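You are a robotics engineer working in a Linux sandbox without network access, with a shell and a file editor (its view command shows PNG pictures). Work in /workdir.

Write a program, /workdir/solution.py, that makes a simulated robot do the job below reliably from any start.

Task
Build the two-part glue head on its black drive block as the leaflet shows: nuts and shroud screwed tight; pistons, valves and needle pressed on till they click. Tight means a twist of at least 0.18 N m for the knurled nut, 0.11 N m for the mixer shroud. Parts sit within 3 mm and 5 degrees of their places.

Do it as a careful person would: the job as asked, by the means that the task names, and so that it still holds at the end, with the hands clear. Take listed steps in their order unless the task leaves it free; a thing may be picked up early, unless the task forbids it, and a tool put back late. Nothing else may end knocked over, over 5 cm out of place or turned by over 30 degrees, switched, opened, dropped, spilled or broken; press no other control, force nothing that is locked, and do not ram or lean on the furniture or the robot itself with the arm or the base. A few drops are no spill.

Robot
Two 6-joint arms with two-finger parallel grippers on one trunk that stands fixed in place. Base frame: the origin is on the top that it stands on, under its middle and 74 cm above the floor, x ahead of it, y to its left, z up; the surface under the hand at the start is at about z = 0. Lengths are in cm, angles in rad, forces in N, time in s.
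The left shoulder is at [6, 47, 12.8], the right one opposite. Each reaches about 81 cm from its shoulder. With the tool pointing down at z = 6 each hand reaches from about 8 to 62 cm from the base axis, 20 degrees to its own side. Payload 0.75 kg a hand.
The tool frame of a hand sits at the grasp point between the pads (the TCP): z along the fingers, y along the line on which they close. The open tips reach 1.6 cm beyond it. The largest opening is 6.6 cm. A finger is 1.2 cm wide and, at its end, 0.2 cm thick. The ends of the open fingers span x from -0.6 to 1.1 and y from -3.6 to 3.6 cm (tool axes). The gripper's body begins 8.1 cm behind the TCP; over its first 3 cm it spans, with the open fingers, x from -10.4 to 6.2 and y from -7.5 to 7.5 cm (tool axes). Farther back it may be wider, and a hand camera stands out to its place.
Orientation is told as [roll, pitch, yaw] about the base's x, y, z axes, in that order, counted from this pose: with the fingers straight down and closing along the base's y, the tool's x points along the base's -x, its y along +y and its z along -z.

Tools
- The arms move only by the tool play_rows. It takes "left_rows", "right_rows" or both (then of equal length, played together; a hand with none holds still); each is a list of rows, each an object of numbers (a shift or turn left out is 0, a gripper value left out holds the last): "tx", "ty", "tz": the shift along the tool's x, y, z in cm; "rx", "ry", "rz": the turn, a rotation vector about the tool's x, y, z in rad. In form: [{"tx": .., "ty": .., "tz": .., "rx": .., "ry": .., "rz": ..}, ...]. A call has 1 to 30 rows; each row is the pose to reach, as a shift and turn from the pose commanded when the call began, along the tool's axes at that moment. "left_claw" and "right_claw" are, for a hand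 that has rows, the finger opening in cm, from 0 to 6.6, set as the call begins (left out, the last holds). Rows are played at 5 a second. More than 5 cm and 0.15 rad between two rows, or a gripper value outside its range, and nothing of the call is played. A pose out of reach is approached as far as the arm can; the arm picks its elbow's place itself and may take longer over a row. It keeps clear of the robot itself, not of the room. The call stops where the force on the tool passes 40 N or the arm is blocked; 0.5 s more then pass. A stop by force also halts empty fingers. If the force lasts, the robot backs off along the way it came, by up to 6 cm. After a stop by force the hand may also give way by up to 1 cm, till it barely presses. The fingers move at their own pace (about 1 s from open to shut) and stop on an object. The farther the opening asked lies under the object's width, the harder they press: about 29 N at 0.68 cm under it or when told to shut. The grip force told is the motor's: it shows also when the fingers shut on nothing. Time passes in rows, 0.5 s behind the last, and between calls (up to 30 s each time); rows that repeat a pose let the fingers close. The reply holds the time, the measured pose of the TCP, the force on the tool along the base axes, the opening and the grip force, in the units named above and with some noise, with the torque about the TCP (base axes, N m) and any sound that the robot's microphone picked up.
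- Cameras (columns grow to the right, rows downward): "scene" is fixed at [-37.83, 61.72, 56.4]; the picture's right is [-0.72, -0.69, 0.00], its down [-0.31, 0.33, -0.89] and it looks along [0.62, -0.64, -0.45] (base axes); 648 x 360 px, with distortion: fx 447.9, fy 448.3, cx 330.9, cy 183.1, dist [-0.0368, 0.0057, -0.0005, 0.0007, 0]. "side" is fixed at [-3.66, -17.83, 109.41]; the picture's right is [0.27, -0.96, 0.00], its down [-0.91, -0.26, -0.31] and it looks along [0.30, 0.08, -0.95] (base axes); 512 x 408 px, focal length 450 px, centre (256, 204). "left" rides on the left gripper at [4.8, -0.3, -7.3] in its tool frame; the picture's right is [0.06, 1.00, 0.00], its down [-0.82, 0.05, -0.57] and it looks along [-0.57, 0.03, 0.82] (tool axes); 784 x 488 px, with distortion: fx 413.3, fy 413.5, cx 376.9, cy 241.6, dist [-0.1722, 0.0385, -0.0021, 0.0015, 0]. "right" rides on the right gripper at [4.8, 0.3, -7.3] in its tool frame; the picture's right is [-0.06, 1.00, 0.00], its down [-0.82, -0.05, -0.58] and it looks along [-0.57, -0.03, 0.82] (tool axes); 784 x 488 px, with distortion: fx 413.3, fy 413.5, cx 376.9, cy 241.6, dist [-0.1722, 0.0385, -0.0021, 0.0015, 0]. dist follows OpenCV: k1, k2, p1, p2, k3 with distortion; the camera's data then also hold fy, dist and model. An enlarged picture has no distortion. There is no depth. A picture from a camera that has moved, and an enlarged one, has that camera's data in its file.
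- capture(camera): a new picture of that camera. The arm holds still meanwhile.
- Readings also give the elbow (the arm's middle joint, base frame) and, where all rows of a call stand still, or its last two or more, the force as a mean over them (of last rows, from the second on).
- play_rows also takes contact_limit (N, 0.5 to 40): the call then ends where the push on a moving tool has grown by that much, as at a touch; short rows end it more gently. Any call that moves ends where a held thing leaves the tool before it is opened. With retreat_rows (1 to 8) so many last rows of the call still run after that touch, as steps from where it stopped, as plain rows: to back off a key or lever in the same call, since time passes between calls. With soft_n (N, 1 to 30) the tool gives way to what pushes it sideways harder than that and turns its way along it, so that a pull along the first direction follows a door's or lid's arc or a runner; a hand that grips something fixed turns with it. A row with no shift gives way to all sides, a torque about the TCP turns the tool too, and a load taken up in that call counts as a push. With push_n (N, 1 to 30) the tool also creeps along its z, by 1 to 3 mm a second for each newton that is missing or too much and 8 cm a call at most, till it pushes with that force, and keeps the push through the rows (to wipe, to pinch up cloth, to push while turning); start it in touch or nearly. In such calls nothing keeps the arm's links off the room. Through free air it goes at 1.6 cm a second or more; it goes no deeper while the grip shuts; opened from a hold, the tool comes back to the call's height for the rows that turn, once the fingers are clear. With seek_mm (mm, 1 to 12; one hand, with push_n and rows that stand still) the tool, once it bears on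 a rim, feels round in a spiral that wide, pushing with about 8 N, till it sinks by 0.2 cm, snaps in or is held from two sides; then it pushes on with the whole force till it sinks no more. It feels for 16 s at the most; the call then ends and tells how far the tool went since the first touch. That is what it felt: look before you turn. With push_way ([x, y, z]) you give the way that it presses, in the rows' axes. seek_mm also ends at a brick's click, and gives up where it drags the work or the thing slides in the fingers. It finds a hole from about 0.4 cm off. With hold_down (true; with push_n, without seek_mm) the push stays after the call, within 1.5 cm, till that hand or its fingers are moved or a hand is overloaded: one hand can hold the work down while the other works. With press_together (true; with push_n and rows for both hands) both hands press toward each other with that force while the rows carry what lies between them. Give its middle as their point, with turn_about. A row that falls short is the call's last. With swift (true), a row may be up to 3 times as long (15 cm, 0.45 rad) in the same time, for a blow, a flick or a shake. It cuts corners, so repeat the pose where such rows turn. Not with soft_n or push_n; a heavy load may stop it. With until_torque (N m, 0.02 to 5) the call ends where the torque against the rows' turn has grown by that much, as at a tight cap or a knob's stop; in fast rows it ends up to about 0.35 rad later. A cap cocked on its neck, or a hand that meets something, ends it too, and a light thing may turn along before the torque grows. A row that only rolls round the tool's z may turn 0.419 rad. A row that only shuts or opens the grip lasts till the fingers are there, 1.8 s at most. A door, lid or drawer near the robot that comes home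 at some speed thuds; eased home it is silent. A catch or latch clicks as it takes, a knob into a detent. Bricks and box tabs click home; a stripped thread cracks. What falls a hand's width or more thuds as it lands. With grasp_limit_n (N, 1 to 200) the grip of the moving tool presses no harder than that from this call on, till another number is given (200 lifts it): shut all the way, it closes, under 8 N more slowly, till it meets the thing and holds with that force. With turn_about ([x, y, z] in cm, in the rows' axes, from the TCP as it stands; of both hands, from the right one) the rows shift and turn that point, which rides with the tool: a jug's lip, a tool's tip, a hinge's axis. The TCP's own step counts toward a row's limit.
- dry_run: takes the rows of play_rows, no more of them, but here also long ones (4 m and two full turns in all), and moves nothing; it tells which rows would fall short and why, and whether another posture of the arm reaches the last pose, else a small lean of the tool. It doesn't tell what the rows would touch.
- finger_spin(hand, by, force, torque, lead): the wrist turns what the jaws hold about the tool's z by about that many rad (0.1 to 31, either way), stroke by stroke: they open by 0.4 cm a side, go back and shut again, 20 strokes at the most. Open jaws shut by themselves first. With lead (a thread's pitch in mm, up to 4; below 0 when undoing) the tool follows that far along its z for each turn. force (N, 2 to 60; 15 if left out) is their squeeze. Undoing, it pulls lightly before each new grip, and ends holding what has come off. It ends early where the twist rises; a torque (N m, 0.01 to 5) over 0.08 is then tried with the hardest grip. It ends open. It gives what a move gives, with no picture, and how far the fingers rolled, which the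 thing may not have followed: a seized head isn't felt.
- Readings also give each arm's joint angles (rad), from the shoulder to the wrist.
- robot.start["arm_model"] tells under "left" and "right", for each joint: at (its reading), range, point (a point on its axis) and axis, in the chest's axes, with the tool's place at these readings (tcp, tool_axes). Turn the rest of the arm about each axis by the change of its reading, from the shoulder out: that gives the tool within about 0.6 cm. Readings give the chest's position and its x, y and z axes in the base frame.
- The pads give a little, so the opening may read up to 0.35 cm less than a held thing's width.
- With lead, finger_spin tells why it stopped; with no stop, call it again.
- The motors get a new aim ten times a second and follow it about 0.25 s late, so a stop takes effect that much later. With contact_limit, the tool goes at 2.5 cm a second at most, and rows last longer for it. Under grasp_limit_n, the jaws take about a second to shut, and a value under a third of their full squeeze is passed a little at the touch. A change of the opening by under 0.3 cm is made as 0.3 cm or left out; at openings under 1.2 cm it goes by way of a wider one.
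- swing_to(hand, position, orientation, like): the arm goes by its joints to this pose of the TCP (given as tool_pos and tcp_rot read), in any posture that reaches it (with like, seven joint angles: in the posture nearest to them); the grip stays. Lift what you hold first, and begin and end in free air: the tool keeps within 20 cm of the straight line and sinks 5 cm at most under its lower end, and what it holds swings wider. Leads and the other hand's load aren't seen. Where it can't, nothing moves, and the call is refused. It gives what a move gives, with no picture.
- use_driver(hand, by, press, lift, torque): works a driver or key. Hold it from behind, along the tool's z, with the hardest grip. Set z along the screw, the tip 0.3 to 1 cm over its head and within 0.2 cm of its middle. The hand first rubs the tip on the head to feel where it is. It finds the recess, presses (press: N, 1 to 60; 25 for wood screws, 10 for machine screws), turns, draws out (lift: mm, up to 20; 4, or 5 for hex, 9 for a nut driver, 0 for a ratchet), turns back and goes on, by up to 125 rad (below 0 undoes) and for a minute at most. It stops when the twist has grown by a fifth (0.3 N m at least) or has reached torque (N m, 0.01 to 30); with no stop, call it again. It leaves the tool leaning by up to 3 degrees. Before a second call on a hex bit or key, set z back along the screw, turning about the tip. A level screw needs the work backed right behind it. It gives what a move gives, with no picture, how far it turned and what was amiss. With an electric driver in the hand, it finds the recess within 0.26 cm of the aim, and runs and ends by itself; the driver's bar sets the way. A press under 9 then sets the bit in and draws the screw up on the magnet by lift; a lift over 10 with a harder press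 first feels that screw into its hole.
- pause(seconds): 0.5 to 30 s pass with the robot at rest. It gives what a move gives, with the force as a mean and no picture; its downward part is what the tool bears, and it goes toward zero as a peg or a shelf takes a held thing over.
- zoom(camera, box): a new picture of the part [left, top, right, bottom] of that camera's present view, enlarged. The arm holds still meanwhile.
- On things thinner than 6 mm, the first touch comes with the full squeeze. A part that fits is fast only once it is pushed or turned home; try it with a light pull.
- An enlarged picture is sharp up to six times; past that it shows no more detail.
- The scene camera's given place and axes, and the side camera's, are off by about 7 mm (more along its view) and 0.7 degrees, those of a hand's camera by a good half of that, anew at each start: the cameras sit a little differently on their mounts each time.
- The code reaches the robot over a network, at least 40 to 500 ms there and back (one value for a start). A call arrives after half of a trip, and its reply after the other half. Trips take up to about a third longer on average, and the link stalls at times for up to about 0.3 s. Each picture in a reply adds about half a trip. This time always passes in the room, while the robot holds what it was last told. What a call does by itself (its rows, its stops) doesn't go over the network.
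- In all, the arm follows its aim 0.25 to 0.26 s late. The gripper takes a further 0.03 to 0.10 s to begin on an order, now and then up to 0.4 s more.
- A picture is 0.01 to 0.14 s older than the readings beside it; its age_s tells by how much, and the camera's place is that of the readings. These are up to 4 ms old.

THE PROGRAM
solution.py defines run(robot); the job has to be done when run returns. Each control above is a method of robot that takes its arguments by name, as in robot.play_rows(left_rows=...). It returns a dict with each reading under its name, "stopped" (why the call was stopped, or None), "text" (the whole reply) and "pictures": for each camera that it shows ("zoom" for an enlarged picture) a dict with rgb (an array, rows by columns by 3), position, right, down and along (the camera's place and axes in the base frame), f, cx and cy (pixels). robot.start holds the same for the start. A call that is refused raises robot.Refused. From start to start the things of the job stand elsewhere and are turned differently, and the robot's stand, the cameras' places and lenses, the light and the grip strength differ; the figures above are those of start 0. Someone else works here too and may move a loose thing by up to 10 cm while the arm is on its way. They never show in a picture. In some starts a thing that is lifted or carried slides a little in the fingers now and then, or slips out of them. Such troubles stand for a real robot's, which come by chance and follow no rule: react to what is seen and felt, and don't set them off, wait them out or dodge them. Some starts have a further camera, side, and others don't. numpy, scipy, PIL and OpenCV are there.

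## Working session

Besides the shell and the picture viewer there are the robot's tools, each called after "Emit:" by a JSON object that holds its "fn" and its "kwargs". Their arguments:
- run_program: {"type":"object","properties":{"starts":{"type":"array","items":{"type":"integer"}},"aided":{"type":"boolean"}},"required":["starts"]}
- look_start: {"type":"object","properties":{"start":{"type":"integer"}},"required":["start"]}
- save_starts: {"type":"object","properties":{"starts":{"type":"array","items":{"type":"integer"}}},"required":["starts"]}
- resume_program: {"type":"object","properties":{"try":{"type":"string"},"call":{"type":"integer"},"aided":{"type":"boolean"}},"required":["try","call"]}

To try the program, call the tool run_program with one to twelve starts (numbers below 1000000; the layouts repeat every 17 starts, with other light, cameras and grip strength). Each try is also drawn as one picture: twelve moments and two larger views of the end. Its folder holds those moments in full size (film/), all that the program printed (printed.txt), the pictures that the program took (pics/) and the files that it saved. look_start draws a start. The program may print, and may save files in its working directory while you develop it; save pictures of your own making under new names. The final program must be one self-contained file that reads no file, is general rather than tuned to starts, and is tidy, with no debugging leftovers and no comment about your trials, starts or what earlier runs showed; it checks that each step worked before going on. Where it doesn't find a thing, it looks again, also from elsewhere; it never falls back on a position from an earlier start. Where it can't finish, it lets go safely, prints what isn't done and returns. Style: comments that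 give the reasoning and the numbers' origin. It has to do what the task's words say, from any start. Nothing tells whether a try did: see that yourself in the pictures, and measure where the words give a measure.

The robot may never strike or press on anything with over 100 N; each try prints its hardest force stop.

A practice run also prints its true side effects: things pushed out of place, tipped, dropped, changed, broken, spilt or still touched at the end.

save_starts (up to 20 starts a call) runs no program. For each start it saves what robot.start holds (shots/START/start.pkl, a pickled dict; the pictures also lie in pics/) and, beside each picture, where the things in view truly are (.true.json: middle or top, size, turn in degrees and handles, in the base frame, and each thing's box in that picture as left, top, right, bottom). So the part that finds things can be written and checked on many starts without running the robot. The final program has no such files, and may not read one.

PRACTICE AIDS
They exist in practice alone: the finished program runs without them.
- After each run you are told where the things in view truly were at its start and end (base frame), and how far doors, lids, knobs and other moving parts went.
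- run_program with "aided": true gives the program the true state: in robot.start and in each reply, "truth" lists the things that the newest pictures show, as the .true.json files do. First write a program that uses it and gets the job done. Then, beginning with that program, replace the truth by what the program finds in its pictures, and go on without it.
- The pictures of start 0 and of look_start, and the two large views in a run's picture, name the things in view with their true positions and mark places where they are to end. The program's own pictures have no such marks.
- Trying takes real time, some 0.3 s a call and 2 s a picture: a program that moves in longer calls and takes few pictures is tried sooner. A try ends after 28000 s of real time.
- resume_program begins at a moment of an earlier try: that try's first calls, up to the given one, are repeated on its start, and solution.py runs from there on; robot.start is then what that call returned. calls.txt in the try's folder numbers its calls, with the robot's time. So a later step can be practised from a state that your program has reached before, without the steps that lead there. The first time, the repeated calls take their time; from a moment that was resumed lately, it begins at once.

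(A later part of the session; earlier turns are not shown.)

```bash
cd /workdir; sed -n 1141,1500p solution.py
```

```text
WORK_BACK, TABLE_BACK = -3, -14


@functools.lru_cache(maxsize=None)
def template(kind, attitude):
    """Points by turns just under a resting thing's top and on the table round it, and what each colour counts there.

    Gives the thing's pose too; its hold lies over the origin.
    """
    rest = resting(kind, [0, 0], 0, attitude)
    rest = shifted(rest, carry(rest, Z * kind.hold) * [-1, -1, 0])
    solid, rims = Room([Thing(kind, rest, 0)]), carry(rest, kind.rims[:, 0])
    random = np.random.default_rng(0)
    inside = random.uniform(rims.min(0), rims.max(0), (20000, 3))
    inside = inside[(solid.distance(inside) < -.12) & (solid.distance(inside + .45 * Z) > 0)]
    ground = random.uniform(rims.min(0) - 2, rims.max(0) + 2, (6000, 3)) * [1, 1, 0]
    off = solid.distance(ground[:, None] + np.outer(np.linspace(0, min(rims[:, 2].max(), 5), 15), Z)).min(1)
    ground = ground[np.abs(off - .4 - .03 * kind.radius) < .15]
    ground = ground[~kind.hides(carry(inverse(rest), 500 * Z), carry(inverse(rest), ground))]
    points = np.stack([some[scattered(some, 32, some.mean(0)[None])] for some in (inside, ground)], 1).reshape(-1, 3)
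    counts = np.zeros((len(points), UNKNOWN + 1), np.float32)
    for row, height in zip(counts[::2], carry(inverse(rest), points[::2])[:, 2]):
        own, allowed = kind.coat(height)
        row[:UNKNOWN], row[allowed], row[own] = -1, .3, 1
    counts[1::2, MAT] = 1
    counts[1::2, [BLUE] + [colour for _, own, _ in kind.paint for colour in own]] = -1   # blue: it is on a bin
    counts[1::2, DARK] *= .3   # may be its shadow
    return rest, points.astype(np.float32), counts


def colour_scores(kind, attitude, places, views, colours, count):
    """How well the colours in the views fit the template's first points at each of these level poses."""
    _, points, counts = template(kind, attitude)
    points = carry(places, points[:count])
    total, known = np.zeros((2, len(places)))
    for view, image in zip(views, colours):
        near = (np.abs(view.pixels(places[:, :3, 3]) - view.centre) < view.centre + 20 * kind.radius).all(1)
        seen = pick(image, view.pixels(points[near]), UNKNOWN)
        total[near] += counts[np.arange(count), seen].sum(1)
        known[near] += (seen != UNKNOWN).sum(1)
    return total / (known + count)


def floor_under(places, known):
    """The height of the table, or of the flat top of a known thing, at these places.  NaN inside the leaflet."""
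    heights = np.zeros(len(places))
    for thing in known:
        if thing.kind is LEAFLET:   # it is folded like a tent, with a floor
            x, y, _ = carry(inverse(pose(thing.pose[:3, 3], about(2, heading_of(thing.pose[:3, 2])))), places).T
            heights[(x > 0) & (np.abs(y) < 22)] = np.nan
        elif thing.pose[2, 2] > .99:
            local = np.abs(carry(inverse(thing.pose), places * [1, 1, 0]))
            for hx, hy, _, top, _ in thing.kind.boxes:
                heights = np.maximum(heights, (local[:, 0] < hx) * (local[:, 1] < hy) * (top + thing.pose[2, 3]))
    return heights


def guesses(kind, attitude, views, colours, known, count, raised=False, table=0., back=WORK_BACK):
    """The resting poses that fit the colours best, no two alike: on the table, or raised on a known thing."""
    rest, points, _ = template(kind, attitude)
    step, hold = max(.3, .06 * kind.radius), carry(rest, Z * kind.hold)
    cells = np.mgrid[back:52:step, -52:52:step, :1].reshape(3, -1).T
    cells[:, 2] = floor_under(cells, known)
    cells = cells[cells[:, 2] > 0 if raised else cells[:, 2] == 0] + Z * table
    # Only where the hold shows about its own colour in most views is it worth trying the whole template.
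    own = kind.coat(kind.hold)[0]
    votes = np.zeros(len(cells))
    for view, image in zip(views, colours):
        size = int(max(kind.width, .5) * .6 * view.focal[0] / view.pose[2, 3]) | 1
        vote = np.where(cv2.dilate(np.isin(image, own).astype(np.uint8), np.ones((size, size))), 2, image == UNKNOWN)
        votes += pick(vote.astype(np.uint8), view.pixels((cells + hold).astype(np.float32)), 1) - 1.
    cells = cells[np.argsort(-votes)[:min((votes > 0).sum(), 4000)]]
    cells = cells[Room(known).distance(cells + hold) > 0]
    turns = min(int(5 * np.hypot(*points[:, :2].T).max() / step), 72) if is_lying(rest) or kind.boxes else 1
    if not len(cells):
        return []
    places = pose(cells[:, None], about(2, np.arange(turns) * 2 * np.pi / turns)).reshape(-1, 4, 4).astype(np.float32)
    for tried, kept in (12, 8000), (32, 1000), (64, 1000):   # more and more points on fewer and fewer places
        scores = np.concatenate([colour_scores(kind, attitude, part, views, colours, tried)
                                 for part in np.array_split(places, 1 + len(places) * tried // 100000)])
        best = np.argsort(-scores)[:kept]
        places, scores = places[best], scores[best]
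    scores, found = scores * (scores > .55 * scores.max()), []
    while scores.max() > 0 and len(found) < count:
        found.append(places[scores.argmax()] @ rest)
        apart = np.linalg.norm(carry(places, points[:12]) - carry(places[scores.argmax()], points[:12]), axis=2).max(1)
        # Places near a guess count for less, or the corner of a bin of the same colour would use up all guesses.
        scores = scores * np.select([apart < .6 + .2 * kind.radius, apart < 8], [0, .75], 1)
    return found


def lettering(thing, views):
    """From 1 if the views show the blue A and the red B where the pose has them, to -1 if swapped."""
    votes = [0]
    for view in views:
        for points, normal, sign in thing.kind.labels:
            points = carry(thing.pose, points)
            if unit(view.pose[:3, 3] - points[0]) @ thing.pose[:3, :3] @ normal > .25:
                seen = pick(view.unexplained([]), view.pixels(points), UNKNOWN)
                votes += list(sign * ((seen == BLUE) * 1. - (seen == RED))[seen != UNKNOWN])
    return np.mean(votes)


def ends_swapped(piston, view):
    """Whether a close view shows a piston to be the other way round.  Its lower end has a dark bore."""
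    upward = unit(view.pose[:3, 3] - piston.middle) @ piston.pose[:3, 2]
    rings = [circle(Z * piston.kind.height * (upward > 0), share * piston.kind.width)[0] for share in (.06, .32)]
    middle, face = (np.median(pick(view.rgb[..., 1], view.pixels(carry(piston.pose, ring)), 0)) for ring in rings)
    return abs(upward) > .3 and (middle < .85 * face) == (upward > 0)


def settle(thing, views, known, doubt=.3):
    """Fits a thing that rests on something, and is known to about `doubt` cm."""
    kind = thing.kind
    heading = min(1.5 * doubt / kind.radius, .3)
    if is_lying(thing.pose) and kind is not LEAFLET:   # it may lie with one end on something
        frame = pose(thing.middle, about(2, heading_of(thing.pose[:3, 2])))
        return Fit(thing, views, frame, [doubt, doubt, .12, 1e-3, .05, heading], known)
    play = [doubt, doubt, .04, .002, .002, heading if kind.boxes else 1e-3]
    return Fit(thing, views, pose(thing.middle), play, known)


def end_for_end(kind, where):
    """The pose of a resting part that is the other way round.  A needle's tip hardly shows, so its hub stays put."""
    if is_lying(where):
        return swung(where, Z * (kind.hold if kind is NEEDLE else kind.height / 2), np.pi)
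    return where @ pose(Z * kind.height, about(0, np.pi))


def examine(part, view, known):
    """Fits a resting part in a close view, which may show it to be the other way round than it seemed from afar."""
    fit = settle(part, [view], known, .25)
    if part.kind in PISTONS:
        if ends_swapped(Thing(part.kind, fit.pose), view):
            fit.pose = end_for_end(part.kind, fit.pose)
    elif part.kind.flips or is_lying(part.pose):
        other = settle(Thing(part.kind, end_for_end(part.kind, part.pose)), [view], known, .25)
        if other.quality > fit.quality + .08:
            fit = other
    if fit.quality < GOOD_FIT:   # it may lean on something
        leaning = Fit(Thing(part.kind, fit.pose), [view], pose(part.middle), [.3, .3, .3, .2, .2, .2], known, 128)
        if leaning.quality > max(GOOD_FIT + .05, fit.quality + .1):
            fit = leaning
    return fit


def likeness(thing, attitude, views, colours, raised):
    """How well the colours on a resting thing and round it fit the views: the worse of the two, up to 1.

    Round a thing that is raised on another there is no mat to be seen.
    """
    rest, points, counts = template(thing.kind, attitude)
    axis = 2 if is_lying(rest) else 0
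    R = about(2, heading_of(thing.pose[:3, axis]) - heading_of(rest[:3, axis]))
    points = thing.middle + (points - Thing(thing.kind, rest).middle) @ R.T
    to_thing, total, known = inverse(thing.pose), np.zeros(2), np.zeros(2)
    for view, image in zip(views, colours):
        seen = pick(image, view.pixels(points), UNKNOWN)
        seen[1::2][thing.kind.hides(carry(to_thing, view.pose[:3, 3]), carry(to_thing, points[1::2]))] = UNKNOWN
        total += counts[np.arange(len(points)), seen].reshape(-1, 2).sum(0)
        known += (seen != UNKNOWN).reshape(-1, 2).sum(0)
    return ((total + [0, 6.4 * raised]) / (known + [6, 2 + 6 * raised])).min()


def own_colour(thing, views, others):
    """The share of an upright thing's top that shows its own colour, as far as nothing hides it."""
    rest, points, counts = template(thing.kind, STANDING)
    points, votes = carry(thing.pose @ inverse(rest), points[::2]), [0]
    for view in views:
        seen = pick(view.unexplained([]), view.pixels(points), UNKNOWN)
        for other in others:
            seen[other.kind.hides(*(carry(inverse(other.pose), at) for at in (view.pose[:3, 3], points)))] = UNKNOWN
        votes += list((counts[::2][np.arange(len(points)), seen] == 1)[seen != UNKNOWN])
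    return np.mean(votes)


def find(kind, views, known, attitudes=(STANDING, LYING), back=WORK_BACK):
    """Fits of the places at which a thing of this kind may be, each with a score, the best first."""
    colours, fits = [view.unexplained(known) for view in views], []
    for attitude, raised in itertools.product(attitudes, (False, True)):
        places = guesses(kind, attitude, views, colours, known, 2 if raised else 5, raised, back=back)
        if places and is_lying(places[0]) and kind.width:   # colours may not tell a part's ends apart
            places.append(end_for_end(kind, places[0]))
        for where in places:
            fit = settle(Thing(kind, where), views, known, .15 + .04 * kind.radius)
            found = Thing(kind, fit.pose)
            if Room(known).distance(found.middle) < -.3:   # the fit has slid onto a thing that is known
                continue
            fit.colour = likeness(found, attitude, views, colours, raised)
            fit.score = .5 * (fit.colour + lettering(found, views)) + fit.quality - .08 * (attitude == UPSIDE_DOWN)
            fits.append(fit)
    return sorted(fits, key=lambda fit: -fit.score)


# ---------------------------------------------------------------- calibration
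# The hands lie degrees from where they are read, mostly because each joint's reading is off by a fixed
# amount.  Things that stand still, seen from many sides, tell these errors and how the cameras sit.

# The usual size of each of a chain's errors, then of the shift and the turn of the camera on its mount.
USUAL_ERRORS = np.repeat([.03, .15, .2, .004, .25, .005], [6, 2, 3, 3, 3, 3])


def calibrate(sightings):
    """Sets the arms' errors and the things' places, from pairs of a view and a fit in its camera's frame."""
    views, fits = zip(*sightings)
    arms, things = list({view.arm: 0 for view in views}), list({fit.thing: 0 for fit in fits})
    owner, shown = np.array([[arms.index(view.arm), things.index(fit.thing)] for view, fit in sightings]).T
    q, places = np.array([view.q for view in views]), np.array([thing.pose for thing in things])
    seen = inverse(np.array([fit.pose for fit in fits])) @ np.array([fit.frame for fit in fits])
    # A fit is half as good as its edges claim; the arm repeats its model to 0.3 mm and 1.5 mrad.
    scatter = 4 * np.linalg.inv([fit.information + 1e-3 * np.eye(6) for fit in fits])
    roots = np.linalg.cholesky(np.linalg.inv(scatter + np.diag(np.repeat([.03, .0015], 3) ** 2)))
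    usual = np.r_[np.tile(USUAL_ERRORS, len(arms)), np.tile([3, 3, .1], len(things))]

    def misfits(x):
        own, moves = np.split(x * usual, [len(USUAL_ERRORS) * len(arms)])
        cameras, moves = np.empty_like(seen), moves.reshape(-1, 3)
        for i, (arm, errors) in enumerate(zip(arms, np.split(own, len(arms)))):
            arm.true, arm.mount = Chain(arm.side, errors[:14]), arm.told_mount @ pose(errors[14:17], turn(errors[17:]))
            cameras[owner == i] = arm.tool(q[owner == i]) @ arm.mount
        now = pose(places[:, :3, 3] + moves * [1, 1, 0], about(2, moves[:, 2]) @ places[:, :3, :3])
        for thing, where in zip(things, now):
            thing.pose = where
        left = inverse(cameras) @ now[shown] @ seen
        return np.einsum('ij,ijk->ik', np.c_[left[:, :3, 3], turn_of(left)], roots)

    x, trust = np.zeros(len(usual)), np.ones((len(fits), 1))
    for _ in range(5):   # Gauss-Newton; a view whose fit went astray counts less each time
        misfit = (trust * misfits(x)).ravel()
        J = np.array([(trust * misfits(x + step)).ravel() - misfit for step in 1e-4 * np.eye(len(x))]) * 1e4
        x -= np.linalg.solve(J @ J.T + np.eye(len(x)), J @ misfit + x)
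        sizes = np.linalg.norm(misfits(x), axis=1)
        trust = 1 / np.hypot(1, (sizes[:, None] / max(2.5, 1.5 * np.median(sizes))) ** 2)


# ---------------------------------------------------------------- the work cell

def slab(x0, x1, top):
    return Thing(Kind('slab', boxes=[((x1 - x0) / 2, 60, 0, top, 0)]), pose([(x0 + x1) / 2, 0, 0]))


# Until things are found the hands stay above whatever may be there: the tie rods are 11.6 cm high, the
# leaflet at the back 26.5.
UNSEEN = [slab(0, 56, 13), slab(43, 70, 27)]
# Big and gaudy things are looked for first, so that they can't be taken for the small and pale ones.
GAUDY = [LEAFLET, PEG_BOARD, MANIFOLD, RESIN_BARREL, HARDENER_BARREL, NUT, NUT]
FAINT = [VALVE, VALVE, SHROUD, LARGE_PISTON, MIXER, SMALL_PISTON, NEEDLE]
# Seen from 37 cm, these spots cover one arm's half of the table about twice over.
SURVEY_SPOTS = np.array([[40, 11, 0], [24, 11, 0], [8, 11, 0], [8, 34, 0], [24, 34, 0], [40, 34, 0.]])
# A right fit finds over half of a thing's edges and has a score near 1; wrong ones stay well under that.
GOOD_FIT, LIKELY, SURE = .45, .75, .95


class Cell:
    """The two arms, and what is known of the things on the table."""

    def __init__(self, robot):
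        self.robot, self.block = robot, None
        self.arms = [Arm(robot, side) for side in ('left', 'right')]
        self.things = [Thing(POST, pose())] + [Thing(STAND, pose(place)) for place in STANDS]
        self.surveyed = False

    def known(self, *without):
        return [thing for thing in self.things if thing not in without]

    def room(self, *without, also=()):
        """Bins and boxes may stand from 26 cm behind the block on, though not where a part lies."""
        if not self.surveyed:
            return Room(self.known(*without) + UNSEEN)
        front = max([self.block.pose[0, 3] + 25.5] + [thing.middle[0] + 3 for thing in self.things if thing.kind.width])
        return Room([*self.known(*without), *also, slab(front, 70, 9)])

    def travel(self, arm, goal, opening=OPEN, holding=None):
        """Takes a hand to a posture.  holding: the part in its fingers, and the part's pose in the tool's frame."""
        if joint_room(goal) < -.06:
            raise Trouble('out of reach')
        if holding:
            part, held = holding
            balls = part.kind.balls()
            room, hand = self.room(part), (arm.opening, np.c_[carry(held, balls[:, :3]), balls[:, 3]])
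        else:
            room, hand = self.room(), (max(opening, arm.opening), None)
        try:
            path = room.route(arm, goal, *hand)
        except Trouble:
            if room.clearance(arm, arm.q, *hand)[0] > 2.2:
                raise
            for waypoint in way_up(arm.tool(), 3):   # the hand is hemmed in
                arm.slide(waypoint)
            path = room.route(arm, goal, *hand)
        if not arm.follow(path, claw=None if holding else opening):
            raise Trouble('the hand was stopped on its way')

    def park(self, *arms):
        """Takes hands aside, out of the other one's way and sight."""
        for arm in arms:
            aside = pose([30, -42 * arm.chain.mirror, 28], TOOL_DOWN)
            if np.linalg.norm(gap(aside, arm.tool())[:3]) > 8:
                self.travel(arm, arm.solve(aside), arm.claw)

    def other(self, arm):
        return self.arms[arm is self.arms[0]]

    def picture(self, arm):
        view = View(arm, self.robot.capture(camera=arm.side)['pictures'][arm.side])
        arm.q = view.q
        return view

    def look_from(self, arm, posture):
        self.park(self.other(arm))
        self.travel(arm, posture)
        return self.picture(arm)

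    def look_at(self, target, distances, arms=None, whim=0., along=Z):
        """A picture from nearly above a place, with little travel.  With whim, from another side each time.

        The line of sight leans towards `along` or against it, the more the longer that vector is.
        """
        room, choices = Room(self.things + UNSEEN), []
        for farther in 0, 8, 16:
            for arm in arms or self.arms:
                postures = viewpoints(arm, room, target, np.add(distances, farther), .5 + farther / 40)
                aligned = np.abs((arm.tool(postures) @ arm.mount)[:, :3, 2] @ along)
                costs = np.linalg.norm((postures - arm.q) * JOINT_LEVERS, axis=1) / 30 - 6 * aligned
                choices += [(cost + whim * CHANCE.random(), arm, q) for cost, q in zip(costs, postures)]
            if choices:
                return self.look_from(*min(choices, key=lambda choice: choice[0])[1:])
        raise Trouble('no hand can look at that place')

    def spot_block(self, view):
        """Fits the block in a picture from an arm whose errors aren't known, so that the table seems off by 3 cm."""
        colours = [view.unexplained([])]
        fits = [Fit(Thing(BLOCK, where), [view], pose(carry(where, 2 * Z), view.pose[:3, :3]),
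                    [.4, .4, 1.5, .05, .05, .05], starts=32)
                for table in (0, -3, 3) for where in guesses(BLOCK, STANDING, [view], colours, [], 4, table=table)
                if where[0, 0] > 0]   # it is bolted down with its letters towards the robot
        if fits:
            best = max(fits, key=lambda fit: fit.quality * fit.amount ** .5)
            return Fit(Thing(BLOCK, best.pose), [view], view.pose, [.2, .2, .5, .005, .005, .01])

    def calibrate_arm(self, arm, sightings):
        """Looks at the block from afar, then from postures as unlike as can be.  Gives the views and their fits."""
        for attempt in range(5):
            view = self.look_at(np.array([22., 0, 3]), (38, 44), [arm], whim=attempt)
            fit = self.spot_block(view)
            if not fit or fit.quality < GOOD_FIT + .05 or fit.amount < 100:
                continue
            level = pose(fit.pose[:3, 3] * [1, 1, 0], about(2, turn_of(fit.pose)[2]))
            block = fit.thing = self.block or Thing(BLOCK, level)
            own = [(view, fit)]
            calibrate(sightings + own)
            postures = viewpoints(arm, self.room(), carry(block.pose, 4 * Z), (20, 28), .9)
            weights = np.array([3, 2, 2, 1, 1, .6])
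            postures = list(postures[scattered(postures * weights, 6, [arm.q * weights])])
            while postures:
                view = self.look_from(arm, postures.pop(np.abs(np.array(postures) - arm.q).max(1).argmin()))
                fit = Fit(block, [view], view.pose, np.repeat([1.2, .05], 3) / (1 + len(own)), starts=48)
                if fit.quality > GOOD_FIT:
                    own.append((view, fit))
                    calibrate(sightings + own)
```

```bash
cd /workdir; sed -n 1501,1850p solution.py
```

```text
            if len(own) > 4:
                self.block = block
                return own
        raise Trouble('the drive block was not found')

    def recalibrate(self, views, landmarks):
        """Calibrates the arms anew with every good sighting of these level things."""
        sightings = []
        for view in views:
            view.place()
            for thing in landmarks:
                fit = Fit(thing, [view], view.pose, [.2, .2, .2, .005, .005, .005], self.things, starts=8)
                if fit.amount > .6 * thing.kind.radius + 6 and fit.quality > GOOD_FIT + .03:
                    sightings.append((view, fit))
        calibrate(sightings)
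        for view in views:
            view.place()

    def search(self, kind, views, spots, attitudes, known, back=WORK_BACK):
        """Finds a thing in the views.  Takes a close look where in doubt, and looks at the spots if it is not there."""
        spots, examined, thorough = list(spots), [], len(spots) > 8
        while True:
            fits = find(kind, views, known, attitudes, back) if views else []
            rivals = [fit for fit in fits if fit.score > max(fits[0].score - .15, LIKELY - .2)]
            places = [Thing(kind, fit.pose).middle for fit in rivals]
            clear = rivals and len(views) > 1 and rivals[0].score > SURE and np.ptp(places, axis=0).max() < 2
            doubtful = [place for place in places if all(np.linalg.norm(place - other) > 4 for other in examined)]
            if doubtful and not clear and kind.radius < 8.5 and len(examined) < 6:
                examined.append(doubtful[0])
                views.append(self.look_at(doubtful[0], (19, 24)))
            elif rivals and rivals[0].score > LIKELY - .15 * (thorough and not spots):   # it is nowhere else
                found = Thing(kind, rivals[0].pose)
                if kind in PISTONS and is_lying(found.pose):   # its ends differ only where one of them is seen
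                    view = self.look_at(found.middle, (17, 23), along=3 * found.pose[:3, 2])
                    return examine(found, view, known).pose
                return found.pose
            elif spots:
                views.append(self.look_at(spots.pop(0), (30, 38), whim=2.))
            else:
                return None

    def survey(self):
        """Calibrates the arms, and finds the block, the parts and what stands in the way."""
        sightings, views = [], []
        for arm in self.arms:
            sightings += self.calibrate_arm(arm, sightings)
            views += [self.look_at(spot * [1, -arm.chain.mirror, 1], (34, 40), [arm]) for spot in SURVEY_SPOTS]
        self.things.append(self.block)
        close = [view for view, _ in sightings]
        self.recalibrate(close + views, [self.block])
        for kinds in GAUDY, FAINT:
            for kind in kinds:
                attitudes = [LYING] if kind is LEAFLET else [STANDING] if kind is PEG_BOARD else [STANDING, LYING]
                where = self.search(kind, views, self.everywhere() * (kind is not PEG_BOARD), attitudes, self.things)
                if where is not None:
                    self.things.append(Thing(kind, where, 1. if kind is LEAFLET else .25))
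                elif kind is not PEG_BOARD:
                    raise Trouble(f'the {kind.name} was not found')
            # Things that stand on the table tie the calibration down far from the block.
            loose = [thing for thing in self.things if thing.kind in GAUDY + FAINT]
            landmarks = [thing for thing in loose if thing.pose[2, 2] > .99 and thing.pose[2, 3] < .3]
            for thing in landmarks:
                thing.pose = pose(thing.pose[:3, 3] * [1, 1, 0], about(2, turn_of(thing.pose)[2]))
            self.recalibrate(close + views, [self.block] + landmarks)
            for thing in loose:
                if thing not in landmarks:
                    thing.pose = settle(thing, views, self.things, .15).pose
        self.surveyed = True

    def everywhere(self, near=np.zeros(3)):
        """The spots that cover the table, the nearest first."""
        return sorted(np.r_[SURVEY_SPOTS, SURVEY_SPOTS * [1, -1, 1]], key=lambda spot: np.linalg.norm(spot - near))

    def find_again(self, part, near):
        """Finds a part that was moved or has fallen, and is likely to be near a place."""
        around = near * [1, 1, 0] + np.array([[0, 0, 0], [6, 6, 0], [6, -6, 0], [-6, -6, 0], [-6, 6, 0]])
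        attitudes = [STANDING, LYING] + [UPSIDE_DOWN] * part.kind.flips + [ON_RIM] * (part.kind is NUT)
        views = []
        for back, spots in (WORK_BACK, [*around, *self.everywhere(near)]), (TABLE_BACK, [[-6, 22, 0], [-6, -22, 0]]):
            where = self.search(part.kind, views, np.array(spots), attitudes, self.known(part), back)
            if where is not None:
                part.pose = where
                return
        raise Trouble(f'the {part.kind.name} is lost')


# ---------------------------------------------------------------- handling a part

HOVER = 1.3   # how high a part's foot stops over its seat's mouth while it is measured
# Snaps take about 12 N, and from about 17 N on a part slides between the pads.
GRIP_BEARS = 14.5


class Lost(Trouble):
    """A part is not where it was thought to be."""


def widest(arm, room, tool, width):
    """The opening that leaves most room on both sides of the fingers at this tool pose."""
    openings = np.minimum(width + np.array([SPARE, 1.2, 2.]), OPEN)
    clear = room.clearance(arm, np.tile(arm.solve(tool), (3, 1)), openings)
    return openings[np.argmax(np.minimum(clear, (openings - width) / 2) + 1e-3 * openings)]


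def lookout(arm, room, above, part, opening):
    """A posture at or behind the pose above a part, from which the camera has the part well in its picture."""
    for back in 0, 2, 4, 7:
        tool = above @ pose(-back * Z)
        _, y, z = carry(inverse(tool @ arm.mount), part.middle)
        q = arm.solve(tool)
        if abs(y / z) < .36 and joint_room(q) > 0 and (not back or room.clearance(arm, q, opening)[0] > .5):
            return q
    return arm.solve(above)


class Hand:
    """One arm at work on one part, from taking it to letting it go."""

    def __init__(self, cell, part, plan):
        self.cell, self.part, self.plan, self.arm = cell, part, plan, plan.arm
        self.held = None   # the part's pose in the tool's frame
        self.width = 0.    # the opening with the part between the pads
        self.misses = 0    # how often it has been brought to its seat without finding the way in
        self.room = cell.room(part)

    def take(self):
        """Takes a last look at the part, grips and lifts it.  Tells False if the plan no longer fits its place."""
        cell, arm, part, plan = self.cell, self.arm, self.part, self.plan
        tool = plan.start @ plan.grasp.pose
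        opening = widest(arm, self.room, tool, plan.grasp.width)
        cell.park(cell.other(arm))
        cell.travel(arm, lookout(arm, self.room, way_up(tool, plan.lift)[-1], part, opening), opening)
        view = cell.picture(arm)
        fit = examine(part, view, cell.known(part))
        if fit.quality < .35:
            raise Lost('it is not where it was')
        moved, part.pose = fit.pose @ inverse(part.pose), fit.pose
        plan.start, before, tool = moved @ plan.start, tool, moved @ tool
        way = way_up(tool, plan.lift)
        if (np.linalg.norm(gap(tool, before) * np.repeat([1, 3], 3)) > .8
                or joint_room(arm.solve(np.array([tool, *way]))).min() < -.01):
            return False
        for waypoint in way[:-1]:
            arm.slide(waypoint)
        if not arm.arrive(tool):
            self.let_go(opening, plan.lift)
            raise Lost('the fingers did not get round it')
        held = inverse(arm.tool()) @ plan.start
        if plan.grasp.makeshift and is_lying(plan.start):   # the pads square it up; it is laid down that much turned
            between = heading_of(arm.tool()[:3, 1]) - heading_of(plan.start[:3, 2])
            askew = (between + np.pi / 4) % (np.pi / 2) - np.pi / 4
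            start, plan.goal = (swung(where, Z * plan.grasp.hold, askew) for where in (plan.start, plan.goal))
            held = inverse(arm.tool()) @ start
        arm.grip(0, 5, grasp_limit_n=200)
        least = .8 if plan.grasp.makeshift else plan.grasp.width - .45
        if not least < arm.opening < plan.grasp.width + .2:
            self.let_go(opening, plan.lift)
            raise Lost('the fingers did not shut on it')
        # Shutting has drawn it to the middle between the pads.
        self.held, self.width = shifted(held, -Y * carry(held, Z * plan.grasp.hold)[1]), arm.opening
        for waypoint in way:
            arm.slide(waypoint, 2)
        return True

    def holds(self):
        return self.held is not None and self.arm.opening > min(self.width - .3, .5 * self.width)

    def bring(self, where, height):
        """Carries the part to above a place, and sees there how it now sits in the fingers.  Gives the view."""
        arm = self.arm
        for more in 0, 6:   # a tie rod may stand between the camera and the part
            above = shifted(where @ inverse(self.held), Z * (height + more))
            self.cell.travel(arm, arm.reach_for([above])[0], holding=(self.part, self.held))
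            if not self.holds():
                raise Lost('it slipped out of the fingers')
            view = self.cell.picture(arm)
            fit = self.in_fingers(view)
            if fit.quality > (.2 if self.part.kind is MIXER else .38):   # the mixer's edges are faint
                self.held = inverse(view.tool) @ fit.pose
                return view
        raise Trouble('it is not seen in the fingers')

    def in_fingers(self, view):
        """Fits the held part.  Between the pads it can shift, and swivel about the line on which they close."""
        kind, where = self.part.kind, view.tool @ self.held
        pinch = pose(carry(where, Z * self.plan.grasp.hold), view.tool[:3, :3])
        best = near = Fit(Thing(kind, where), [view], pinch, [.15, .05, .1, .015, .02, .015], starts=32)
        needed = near.quality + .04
        for swivel in 0, .55, -.55:
            guess = Thing(kind, pinch @ pose(rotation=about(1, swivel)) @ inverse(pinch) @ where)
            wide = Fit(guess, [view], pinch, [.35, .05, .45, .015, .22, .015], starts=128)
            # A freer fit gains by chance, the more the farther it strays, and by turning edges out of sight.
            strayed = np.linalg.norm(gap(wide.pose, near.pose).reshape(2, 3), axis=1) @ [.15, .25]
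            worth = wide.quality * min(wide.amount / (near.amount + 1e-9) + .1, 1) - min(strayed, .1)
            if worth > needed:
                best, needed = wide, worth
        return best

    def tool_for(self, where):
        """The tool pose that puts the part at a place."""
        tool = where @ inverse(self.held)
        q = self.arm.solve(tool)
        if joint_room(q) < -.03 or self.room.clearance(self.arm, q, self.arm.opening)[0] < -.35:
            raise Trouble('it has slid too far in the fingers')
        return tool

    def let_go(self, opening, rise):
        arm, self.held = self.arm, None
        arm.relax()
        arm.grip(opening, 3)
        for waypoint in way_up(arm.tool(), rise):
            arm.slide(waypoint, 2)

    def leave(self, where, rise):
        """Lets go of the part, which is to stay at this place."""
        self.part.pose = where
        self.let_go(widest(self.arm, self.room, self.arm.tool(), self.plan.grasp.width), rise)

    def set_down(self, where, rise):
        """Puts the part on the table.  If the hand can't make up for how it has slid, it rights itself there."""
        self.bring(where, 2.)
        try:
            tool = self.tool_for(where)
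        except Trouble:
            tool = where @ self.plan.grasp.pose
            tool = shifted(tool, -Z * min(carry(tool @ self.held, self.part.kind.rims[:, 0])[:, 2].min(), 0))
        self.arm.creep(tool, .1, self.held[:3, 3])
        self.leave(where, rise)

    def put_back(self):
        """Returns the part to where it was taken from, by feel, as it isn't known just how it is held."""
        arm, where, lift = self.arm, self.plan.start, self.plan.lift
        tool = where @ self.plan.grasp.pose
        *low, high = way_up(tool, lift)
        try:
            self.cell.travel(arm, arm.solve(high), holding=(self.part, self.held))
            for waypoint in low:
                arm.slide(waypoint)
        except Trouble:   # then onto whatever is below
            tool = shifted(arm.tool(), Z * (tool - arm.tool())[2, 3])
            where = tool @ self.held
        height = (arm.tool() - tool)[2, 3]
        try:
            while height > .25 and arm.bearing() < TOUCH:
                height = max(height - .5, 0)
                arm.slide(shifted(tool, Z * height))
        finally:
            self.leave(where, lift)

    def aim(self, step, anchor):
        """Brings the part near its seat, and gives the seat as measured by an anchor in the same picture."""
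        part, seat = self.part, self.plan.goal
        sight = (seat @ self.plan.grasp.pose @ self.arm.mount)[:3, 2]
        ahead = unit(sight * [1, 1, 0])
        if part.kind is NEEDLE and sight[2] > -.3:
            # A camera that looks level sees only the top of the build, and needs to stand low and back for that.
            # So far from the postures that were calibrated, the arm is up to 5 mm off.
            view = self.bring(shifted(seat, -2.5 * ahead), step.entry + .3)
            anchor, others, play = Thing(NOZZLE, shifted(seat, -NOZZLE_BELOW_NEEDLE * Z)), [], .25
        else:
            view = self.bring(seat, step.entry + HOVER)
            others, play = self.cell.known(part), .1
        others.append(Thing(part.kind, view.tool @ self.held))
        fit = Fit(anchor, [view], view.pose, [play, play, .1, .004, .004, .004], others, starts=64)
        if fit.quality > GOOD_FIT - .1:
            seat = fit.pose @ inverse(anchor.pose) @ seat
        # After two misses the measurement is in doubt, most of all along the line of sight.
        return shifted(seat, ahead * .16 * (0, 0, 1, -1)[self.misses % 4])

    def insert(self, step, anchor):
        """Feeds the part into its seat, and lets go of it there."""
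        arm, part = self.arm, self.part
        goal, foot = self.tool_for(self.aim(step, anchor)), self.held[:3, 3]
        self.misses += 1
        arm.clicked = False
        arm.creep(shifted(goal, Z * (step.entry + .25)), .04, foot)
        for depth in -.03, .2:
            if arm.bearing() < TOUCH:
                arm.nudge(shifted(goal, Z * (step.entry - depth)), foot)

        def height():
            return -arm.miss(goal, foot)[2]

        def mind_drift():
            drift = np.hypot(*arm.miss(goal, foot)[:2]) * (step.clicks and not arm.clicked)
            # At 1.5 mm of drift a valve leans by 5 degrees: it wedges, and buckles if pressed on.
            if part.kind.fussy and drift > .15 + .1 * (height() < .3):
                self.misses -= 1
                raise Trouble('it leans in its hole')
            if drift > .3:
                raise Trouble('it slides off its seat')

        # A soft arm that is sent 6 mm on presses with a few newtons only, if the part stands on a rim.
        for level in np.linspace(max(step.entry - .6, step.rest), step.rest, 1 + int(step.entry / 2)):
            arm.follow(arm.line(shifted(goal, Z * level), .38), .4, free=False)
            if height() > level + .3 and not arm.clicked:
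                if step.clicks or arm.bearing() < 7 or height() < step.entry - .15:   # or it would tip off the rim
                    arm.press(8, goal, foot)
                if height() > max(level + .3, step.entry - .25) and not arm.clicked:
                    raise Trouble('it did not go in')
        for force in step.forces:
            mind_drift()
            if step.clicks:
                over = arm.clicked or height() < -.2 or arm.bearing() > GRIP_BEARS
            else:
                over = height() < step.rest + .12
            if over:
                break
            arm.press(force, goal, foot)
        if not (arm.clicked or (step.stays and height() < step.stays if step.clicks else height() < step.rest + .3)):
            raise Trouble('it did not go home')
        try:
            self.leave(shifted(self.plan.goal, Z * (.4 if step.clicks else step.rest)), self.plan.rise)
        finally:
            part.home = step.clicks and arm.clicked


# ---------------------------------------------------------------- pressing and screwing what sits on its seat

STROKE = 5.5                      # rad: nearly the whole range of the last joint
TIPS = np.array([.25, 0, 1.6])    # the middle of the shut fingers' ends


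def upright_hand(cell, part, height, point, opening, rolls):
    """The arm and tool pose that bring a point of the tool to a height on a part, as upright as reach allows.

    The hand has room there at each of these angles of the last joint, and stands at the first.
    """
    choices, spot, room = [], carry(part.pose, Z * height), cell.room(part)
    for arm, lean in itertools.product(cell.arms, (0, .05, .1, .15, .2, .26, .33)):
        tools = pose(spot, about(2, np.arange(0, 6.28, .4)) @ about(1, lean) @ TOOL_DOWN) @ pose(-Z * point[2])
        q = arm.solve(np.array([shifted(tools, Z * up) for up in (0, 4)]))
        q[..., 5] = 0
        for spare, posture in zip(joint_room(q).min(0), q[0]):
            if spare > 0:
                awkward = max(1 - spare / .08, 0) + 2 * max(1.1 - posture[2], 0)
                choices.append((20 * lean + awkward + part.troubles * .5 * CHANCE.random(), arm, posture))
    for _, arm, posture in sorted(choices, key=lambda choice: choice[0]):
        sweep = posture + np.outer(np.multiply(rolls, arm.chain.mirror), np.eye(6)[5])
        if room.clearance(arm, sweep, opening).min() > 0:
            return arm, arm.tool(sweep[0]) @ pose(-point * [1, 1, 0])
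    raise Trouble('no hand gets at it from above')


def on_seat(cell, part, views, doubt=.3):
    """Fits a part on its seat, where it can't be far off sideways but may stand too high.  None if it isn't there."""
    others = cell.known(part)
    fit = Fit(part, views, pose(part.pose[:3, 3]), [.08, .08, doubt, .03, .03, 1e-3], others, starts=48)
    # On a bare seat up to a third of its edges seem to be there, and up to 0.7 of its colour.
    fit.colour = own_colour(Thing(part.kind, fit.pose), views, others)
```

```bash
cd /workdir; sed -n 1851,2170p solution.py
```

```text
    return fit if fit.quality > .5 and fit.colour > .33 or fit.quality + fit.colour > 1.08 else None


def cocked(cell, part, mouth, views):
    """Fits a part as if it had tipped over with its foot still in the mouth of its seat."""
    tips = [tilt * about(2, heading)[:, 0] for tilt in (.4, .75, 1.1) for heading in np.arange(8) * np.pi / 4]
    fits = [Fit(Thing(part.kind, mouth @ pose(.2 * Z, turn(tip)) @ pose(-.5 * Z)), views, mouth,
                [.2, .2, .2, .15, .15, 1e-3], cell.known(part)) for tip in tips]
    fit = max(fits, key=lambda fit: fit.quality)
    return fit


def hover_over(cell, arm, tool, rise, opening, part):
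    """Takes a hand to above a tool pose at a seated part.  Gives that pose as the picture from there corrects it."""
    cell.park(cell.other(arm))
    cell.travel(arm, arm.solve(shifted(tool, Z * rise)), opening)
    fit = on_seat(cell, part, [cell.picture(arm)])
    if not fit:
        raise Lost('it is not on its seat')
    top = Z * part.kind.height
    return shifted(tool, carry(fit.pose, top) - carry(part.pose, top))


def push_home(cell, part):
    """Presses a part down with the shut fingertips till it clicks: they can't slide off it as a grip would."""
    arm, tool = upright_hand(cell, part, part.kind.height, TIPS, 0., [0.])
    tool = hover_over(cell, arm, tool, 3., 3., part)
    arm.grip(0, 4)
    arm.clicked = False
    arm.creep(shifted(tool, -.2 * Z), .06, TIPS)
    for force in range(7, 29, 3):
        if arm.clicked or arm.bearing() > 27 or np.hypot(*arm.miss(tool, TIPS)[:2]) > .45:
            break
        arm.press(force, tool, TIPS)
    arm.relax()
    arm.slide(shifted(arm.tool(), 3 * Z), 2)
    part.home = arm.clicked
    if not part.home:
        raise Trouble('it did not click')


class Screwing:
    """Runs a part down its thread with a light grip, stroke by stroke, and tightens it with a firm one."""

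    def __init__(self, cell, part, step):
        self.part, self.step = part, step
        self.opening, self.rise = part.kind.width + 1, part.kind.height - step.turn_at + 2.5
        self.arm, tool = upright_hand(cell, part, step.turn_at, Z, self.opening, np.linspace(-.5, .5, 14) * STROKE)
        tool = hover_over(cell, self.arm, tool, self.rise, self.opening, part)
        self.grasp = inverse(part.pose) @ tool @ pose(rotation=about(2, STROKE / 2))   # with the last joint at 0

    def run_down(self):
        """The share of its thread that the part has run down."""
        return np.clip(self.part.turned / (2 * np.pi * self.step.turns), 0, 1)

    def take_anew(self, roll):
        """Opens, winds the wrist to an angle and finds the part's middle again, from which the soft arm drifts."""
        arm = self.arm
        arm.roll(roll - arm.chain.mirror * arm.q[5], self.opening, 3)
        goal = self.part.pose @ self.grasp @ pose(rotation=about(2, roll))
        miss = arm.miss(goal, Z)
        if (np.hypot(*miss[:2]) > .15 or abs(miss[2]) > .25) and not arm.arrive(goal, Z):
            raise Trouble('the fingers did not get round it')

    def stroke(self, way, **options):
        """Turns the part by a whole stroke, down (1) or up (-1).  Tells whether something stopped it."""
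        arm, part = self.arm, self.part
        self.take_anew(-way * STROKE / 2)
        angle, down = arm.q[5], self.run_down()
        through = arm.roll(way * STROKE, 0, 5, **options)
        part.turned += way * abs(arm.q[5] - angle)
        part.pose = shifted(part.pose, Z * self.step.rest * (down - self.run_down()))
        if abs(arm.opening - part.kind.width) > .4:
            raise Trouble('the fingers slid off it')
        return not through

    def tighten(self):
        """Small turns, each of which adds some 0.04 N m, till the mean of the last readings is surely enough.

        Readings hold 0.04 N m of the joint's own friction and scatter by 0.036.  The pads slip on the part,
        at about 0.35, before its thread would strip.
        """
        arm, enough = self.arm, self.step.torque + .04
        arm.relax()
        self.take_anew(-1.5)
        arm.grip(0, 5, grasp_limit_n=200)
        twists = [0.]
        while len(twists) < 20:
            arm.roll(.06 if twists[-1] < enough + .07 else .01)
            twists.append(-arm.torque @ arm.tool()[:3, 2])
            if any(np.mean(twists[-count:]) > enough + 3.3 * .036 / count ** .5 for count in range(2, len(twists))):
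                return True
        return False

    def run(self):
        arm, part = self.arm, self.part
        try:
            for _ in range(int(self.step.turns * 2 * np.pi / STROKE) + 6):
                if self.stroke(1, until_torque=.07, grasp_limit_n=14) and self.tighten():
                    part.home = self.run_down() > .7
                    if part.home:
                        return
                    while part.turned > 0:   # tight so soon, it has caught askew
                        self.stroke(-1, grasp_limit_n=200)
                    part.turned = 0.
                    raise Trouble('its thread jammed')
            raise Trouble('it did not get tight')
        finally:
            arm.relax()
            arm.grip(self.opening, 3)
            arm.slide(shifted(arm.tool(), Z * self.rise), 2)


# ---------------------------------------------------------------- the job

class Step:
    """One part's seat in the block's frame, and how deep it goes in after the first touch (entry).

    stays: from this height down it stands by itself, and can be pushed home from above.
    rest: how high it sits before it is screwed down by so many turns, with the pads at the height
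    turn_at, to at least this torque.
    """

    def __init__(self, kind, y, z, entry, clicks=False, stays=0., rest=0., turns=0., turn_at=0., torque=0.):
        self.kind, self.seat, self.entry, self.clicks, self.stays = kind, pose([0, y, z]), entry, clicks, stays
        self.rest, self.turns, self.turn_at, self.torque = rest, turns, turn_at, torque
        self.forces = (9, 12, 15, 18, 21, 24, 27) if clicks else (7,) if turns else (7, 11, 15)
        self.part = None


def leaflet_steps():
    """The steps in the leaflet's order, with the large piston and the blue barrel on side A."""
    return [Step(LARGE_PISTON, 2.1, 4.6, 1., True, .3), Step(SMALL_PISTON, -2.1, 4.6, 1., True, .3),
            Step(RESIN_BARREL, 2.1, 3.4, 3.), Step(HARDENER_BARREL, -2.1, 3.4, 3.), Step(MANIFOLD, 0, 7.9, 3.2),
            *[Step(NUT, y, 10.4, 1.2, rest=.6, turns=6.1, turn_at=1.1, torque=.18) for y in (6.4, -6.4)],
            *[Step(VALVE, y, 9.2, 1.2, True, .65) for y in (2.9, -2.9)],
            Step(MIXER, 0, 12.96, .94), Step(SHROUD, 0, 12.13, 7.6, rest=.5, turns=3., turn_at=3.2, torque=.11),
            Step(NEEDLE, 0, 18.8, .92, True)]


MAX_TROUBLES = 9   # with one part, before the job is given up


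class Job:
    def __init__(self, robot):
        self.cell, self.steps = Cell(robot), leaflet_steps()
        self.why = 'it does not stay where it is put'   # the last trouble

    def seat(self, step):
        return self.cell.block.pose @ step.seat

    def entered(self, step):
        """Whether a part is in or on its seat, though perhaps not home."""
        T = inverse(self.seat(step)) @ step.part.pose
        return np.hypot(*T[:2, 3]) < .4 and T[2, 2] > .98 and -.5 < T[2, 3] < step.entry + .3

    def parts(self):
        return [step.part for step in self.steps]

    def built_before(self, step):
        return [Thing(other.kind, self.seat(other)) for other in self.steps[:self.steps.index(step)]]

    def make_way(self, step):
        """Moves a part to a free place if it would be hard to get at once the steps before it are done."""
        cell, built = self.cell, self.built_before(step)
        then, bare = (Station(cell.arms, cell.room(*self.parts(), also=things), proper_grasps(step.kind), step.kind,
                              step.part.pose).costs.min() for things in (built, []))
        return then < min(bare + 3, 8) or self.move(step, cell.room(step.part, also=built))

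    def clear_round(self, step):
        """Moves away the nearest loose part that may keep the hands from this one."""
        def distance(other):
            return np.linalg.norm(other.part.middle - step.part.middle) - other.kind.radius

        for other in sorted(self.steps[self.steps.index(step) + 1:], key=distance):
            later = self.cell.room(other.part, also=self.built_before(other))
            if distance(other) < 9 and self.persist(other, lambda: self.move(other, later), 1):
                return

    def move(self, step, later=None):
        """Takes a part one leg towards its seat, or to a stopover that is free `later`.  Tells whether it did."""
        cell, part = self.cell, step.part
        plan = Carry(cell.arms, cell.room(part), part.kind, part.pose, self.seat(step), step.entry + HOVER, later,
                     whim=min(.5 * part.troubles, 2))
        if np.isinf(plan.cost):
            if not later:
                self.clear_round(step)
                for thing in cell.things:
                    if thing.kind is LEAFLET and Room([thing]).distance(part.middle) < 2:
                        thing.margin /= 4   # a brush does it no harm
            raise Lost('no hand can take it')
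        if self.entered(step):
            plan.lift = max(plan.lift, step.entry + HOVER)
        hand = Hand(cell, part, plan)
        try:
            if not hand.take():
                return False
            if plan.to_seat:
                self.feed(hand, step)
            else:
                hand.set_down(plan.goal, plan.rise)
            return True
        except Trouble:
            if hand.held is None:
                raise
            if hand.holds():
                hand.put_back()
                raise
            part.pose = hand.arm.tool() @ hand.held
            hand.arm.slide(shifted(hand.arm.tool(), 2 * Z))
            raise Lost('it slipped out of the fingers')

    def feed(self, hand, step):
        """Tries a few times to insert the part that a hand holds, measuring anew each time."""
        manifold = next(part for part in self.parts() if part.kind is MANIFOLD)
        anchor = manifold if manifold.home and step.kind is not NUT else self.cell.block
        for attempt in range(4):
            try:
                return hand.insert(step, anchor)
            except Trouble as why:
                if not hand.holds():
                    raise
                height = (hand.arm.tool() @ hand.held)[2, 3] - hand.plan.goal[2, 3]
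                if height < step.entry + .8:
                    hand.arm.relax()
                    hand.arm.slide(shifted(hand.arm.tool(), Z * (step.entry + HOVER - height)))
                elif attempt:
                    raise
        raise Trouble('it does not go in')

    def check(self, step):
        """Sees whether a part that has no click or thread to tell it has gone all the way down."""
        cell, part = self.cell, step.part
        views = [cell.picture(min(cell.arms, key=lambda arm: np.linalg.norm(arm.tool()[:3, 3] - part.middle)))]
        fit = on_seat(cell, part, views)
        if not fit or abs(fit.motion[2]) > .2:
            fit = on_seat(cell, part, views + [cell.look_at(part.middle, (17, 23), whim=2.)])
        if not fit:
            raise Lost('it is not on its seat')
        part.home = fit.pose[2, 3] < self.seat(step)[2, 3] + .25
        if not part.home:
            part.pose = fit.pose
            raise Trouble('it stands too high')

    def locate(self, step):
        """Finds a part again.  If it was last at its seat it may well be in it."""
        cell, part, seat = self.cell, step.part, self.seat(step)
        near = part.middle
        if np.linalg.norm((near - seat[:3, 3])[:2]) < 2:
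            views = [cell.look_at(carry(seat, Z * part.kind.height), (17, 23), whim=3.) for _ in range(2)]
            if not self.entered(step):
                part.pose = shifted(seat, Z * max(step.rest, .4 * step.clicks))
            fit, tipped = on_seat(cell, part, views, .5), cocked(cell, part, seat @ pose(Z * step.entry), views)
            if tipped.quality > (fit.quality + .1 if fit else GOOD_FIT + .05):
                part.pose, part.turned = tipped.pose, 0.
                return
            if fit:
                part.pose = shifted(part.pose, Z * fit.motion[2])
                return
        part.turned = 0.
        cell.find_again(part, near)

    def advance(self, step):
        """Does what a part needs next.  Tells whether it is home."""
        part = step.part
        if part.home:
            return True
        if self.entered(step) and step.turns:
            Screwing(self.cell, part, step).run()
        elif self.entered(step) and step.stays and part.pushes < 2:
            part.pushes += 1
            push_home(self.cell, part)
        elif self.move(step) and self.entered(step):
            part.pushes = 0
            if not step.turns and not step.clicks:
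                self.check(step)
        return part.home

    def persist(self, step, action, patience):
        """Repeats an action till it tells that it is finished, finding its part again if need be.  Tells if it is."""
        step.part.troubles, lost = 0, False
        for _ in range(8 + 3 * patience):
            try:
                if lost:
                    self.locate(step)
                    lost = False
                if action():
                    return True
            except Trouble as why:
                step.part.troubles, lost, self.why = step.part.troubles + 1, lost or isinstance(why, Lost), why
                if step.part.troubles > patience:
                    break
        return False

    def build(self):
        cell = self.cell
        cell.survey()
        for step in self.steps:   # of two parts that are alike, the one farther left goes to the left seat
            step.part = max((thing for thing in cell.known(*self.parts()) if thing.kind is step.kind),
                            key=lambda thing: thing.middle[1])
        for step in self.steps[1:]:
            self.persist(step, lambda: self.make_way(step), 3)
        for step in self.steps:
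            if not self.persist(step, lambda: self.advance(step), MAX_TROUBLES):
                raise Trouble(f'{step.kind.name}: {self.why}')
            step.part.pose = self.seat(step)


def run(robot):
    job = Job(robot)
    try:
        job.build()
    except Trouble as why:
        print(f'Stopped: {why}.')
        print('Not done:', ', '.join(step.kind.name for step in job.steps if not (step.part and step.part.home)))
    for arm in job.cell.arms:
        try:
            job.cell.park(arm)
        except Trouble as why:
            print(f'The {arm.side} hand is not parked: {why}.')
```

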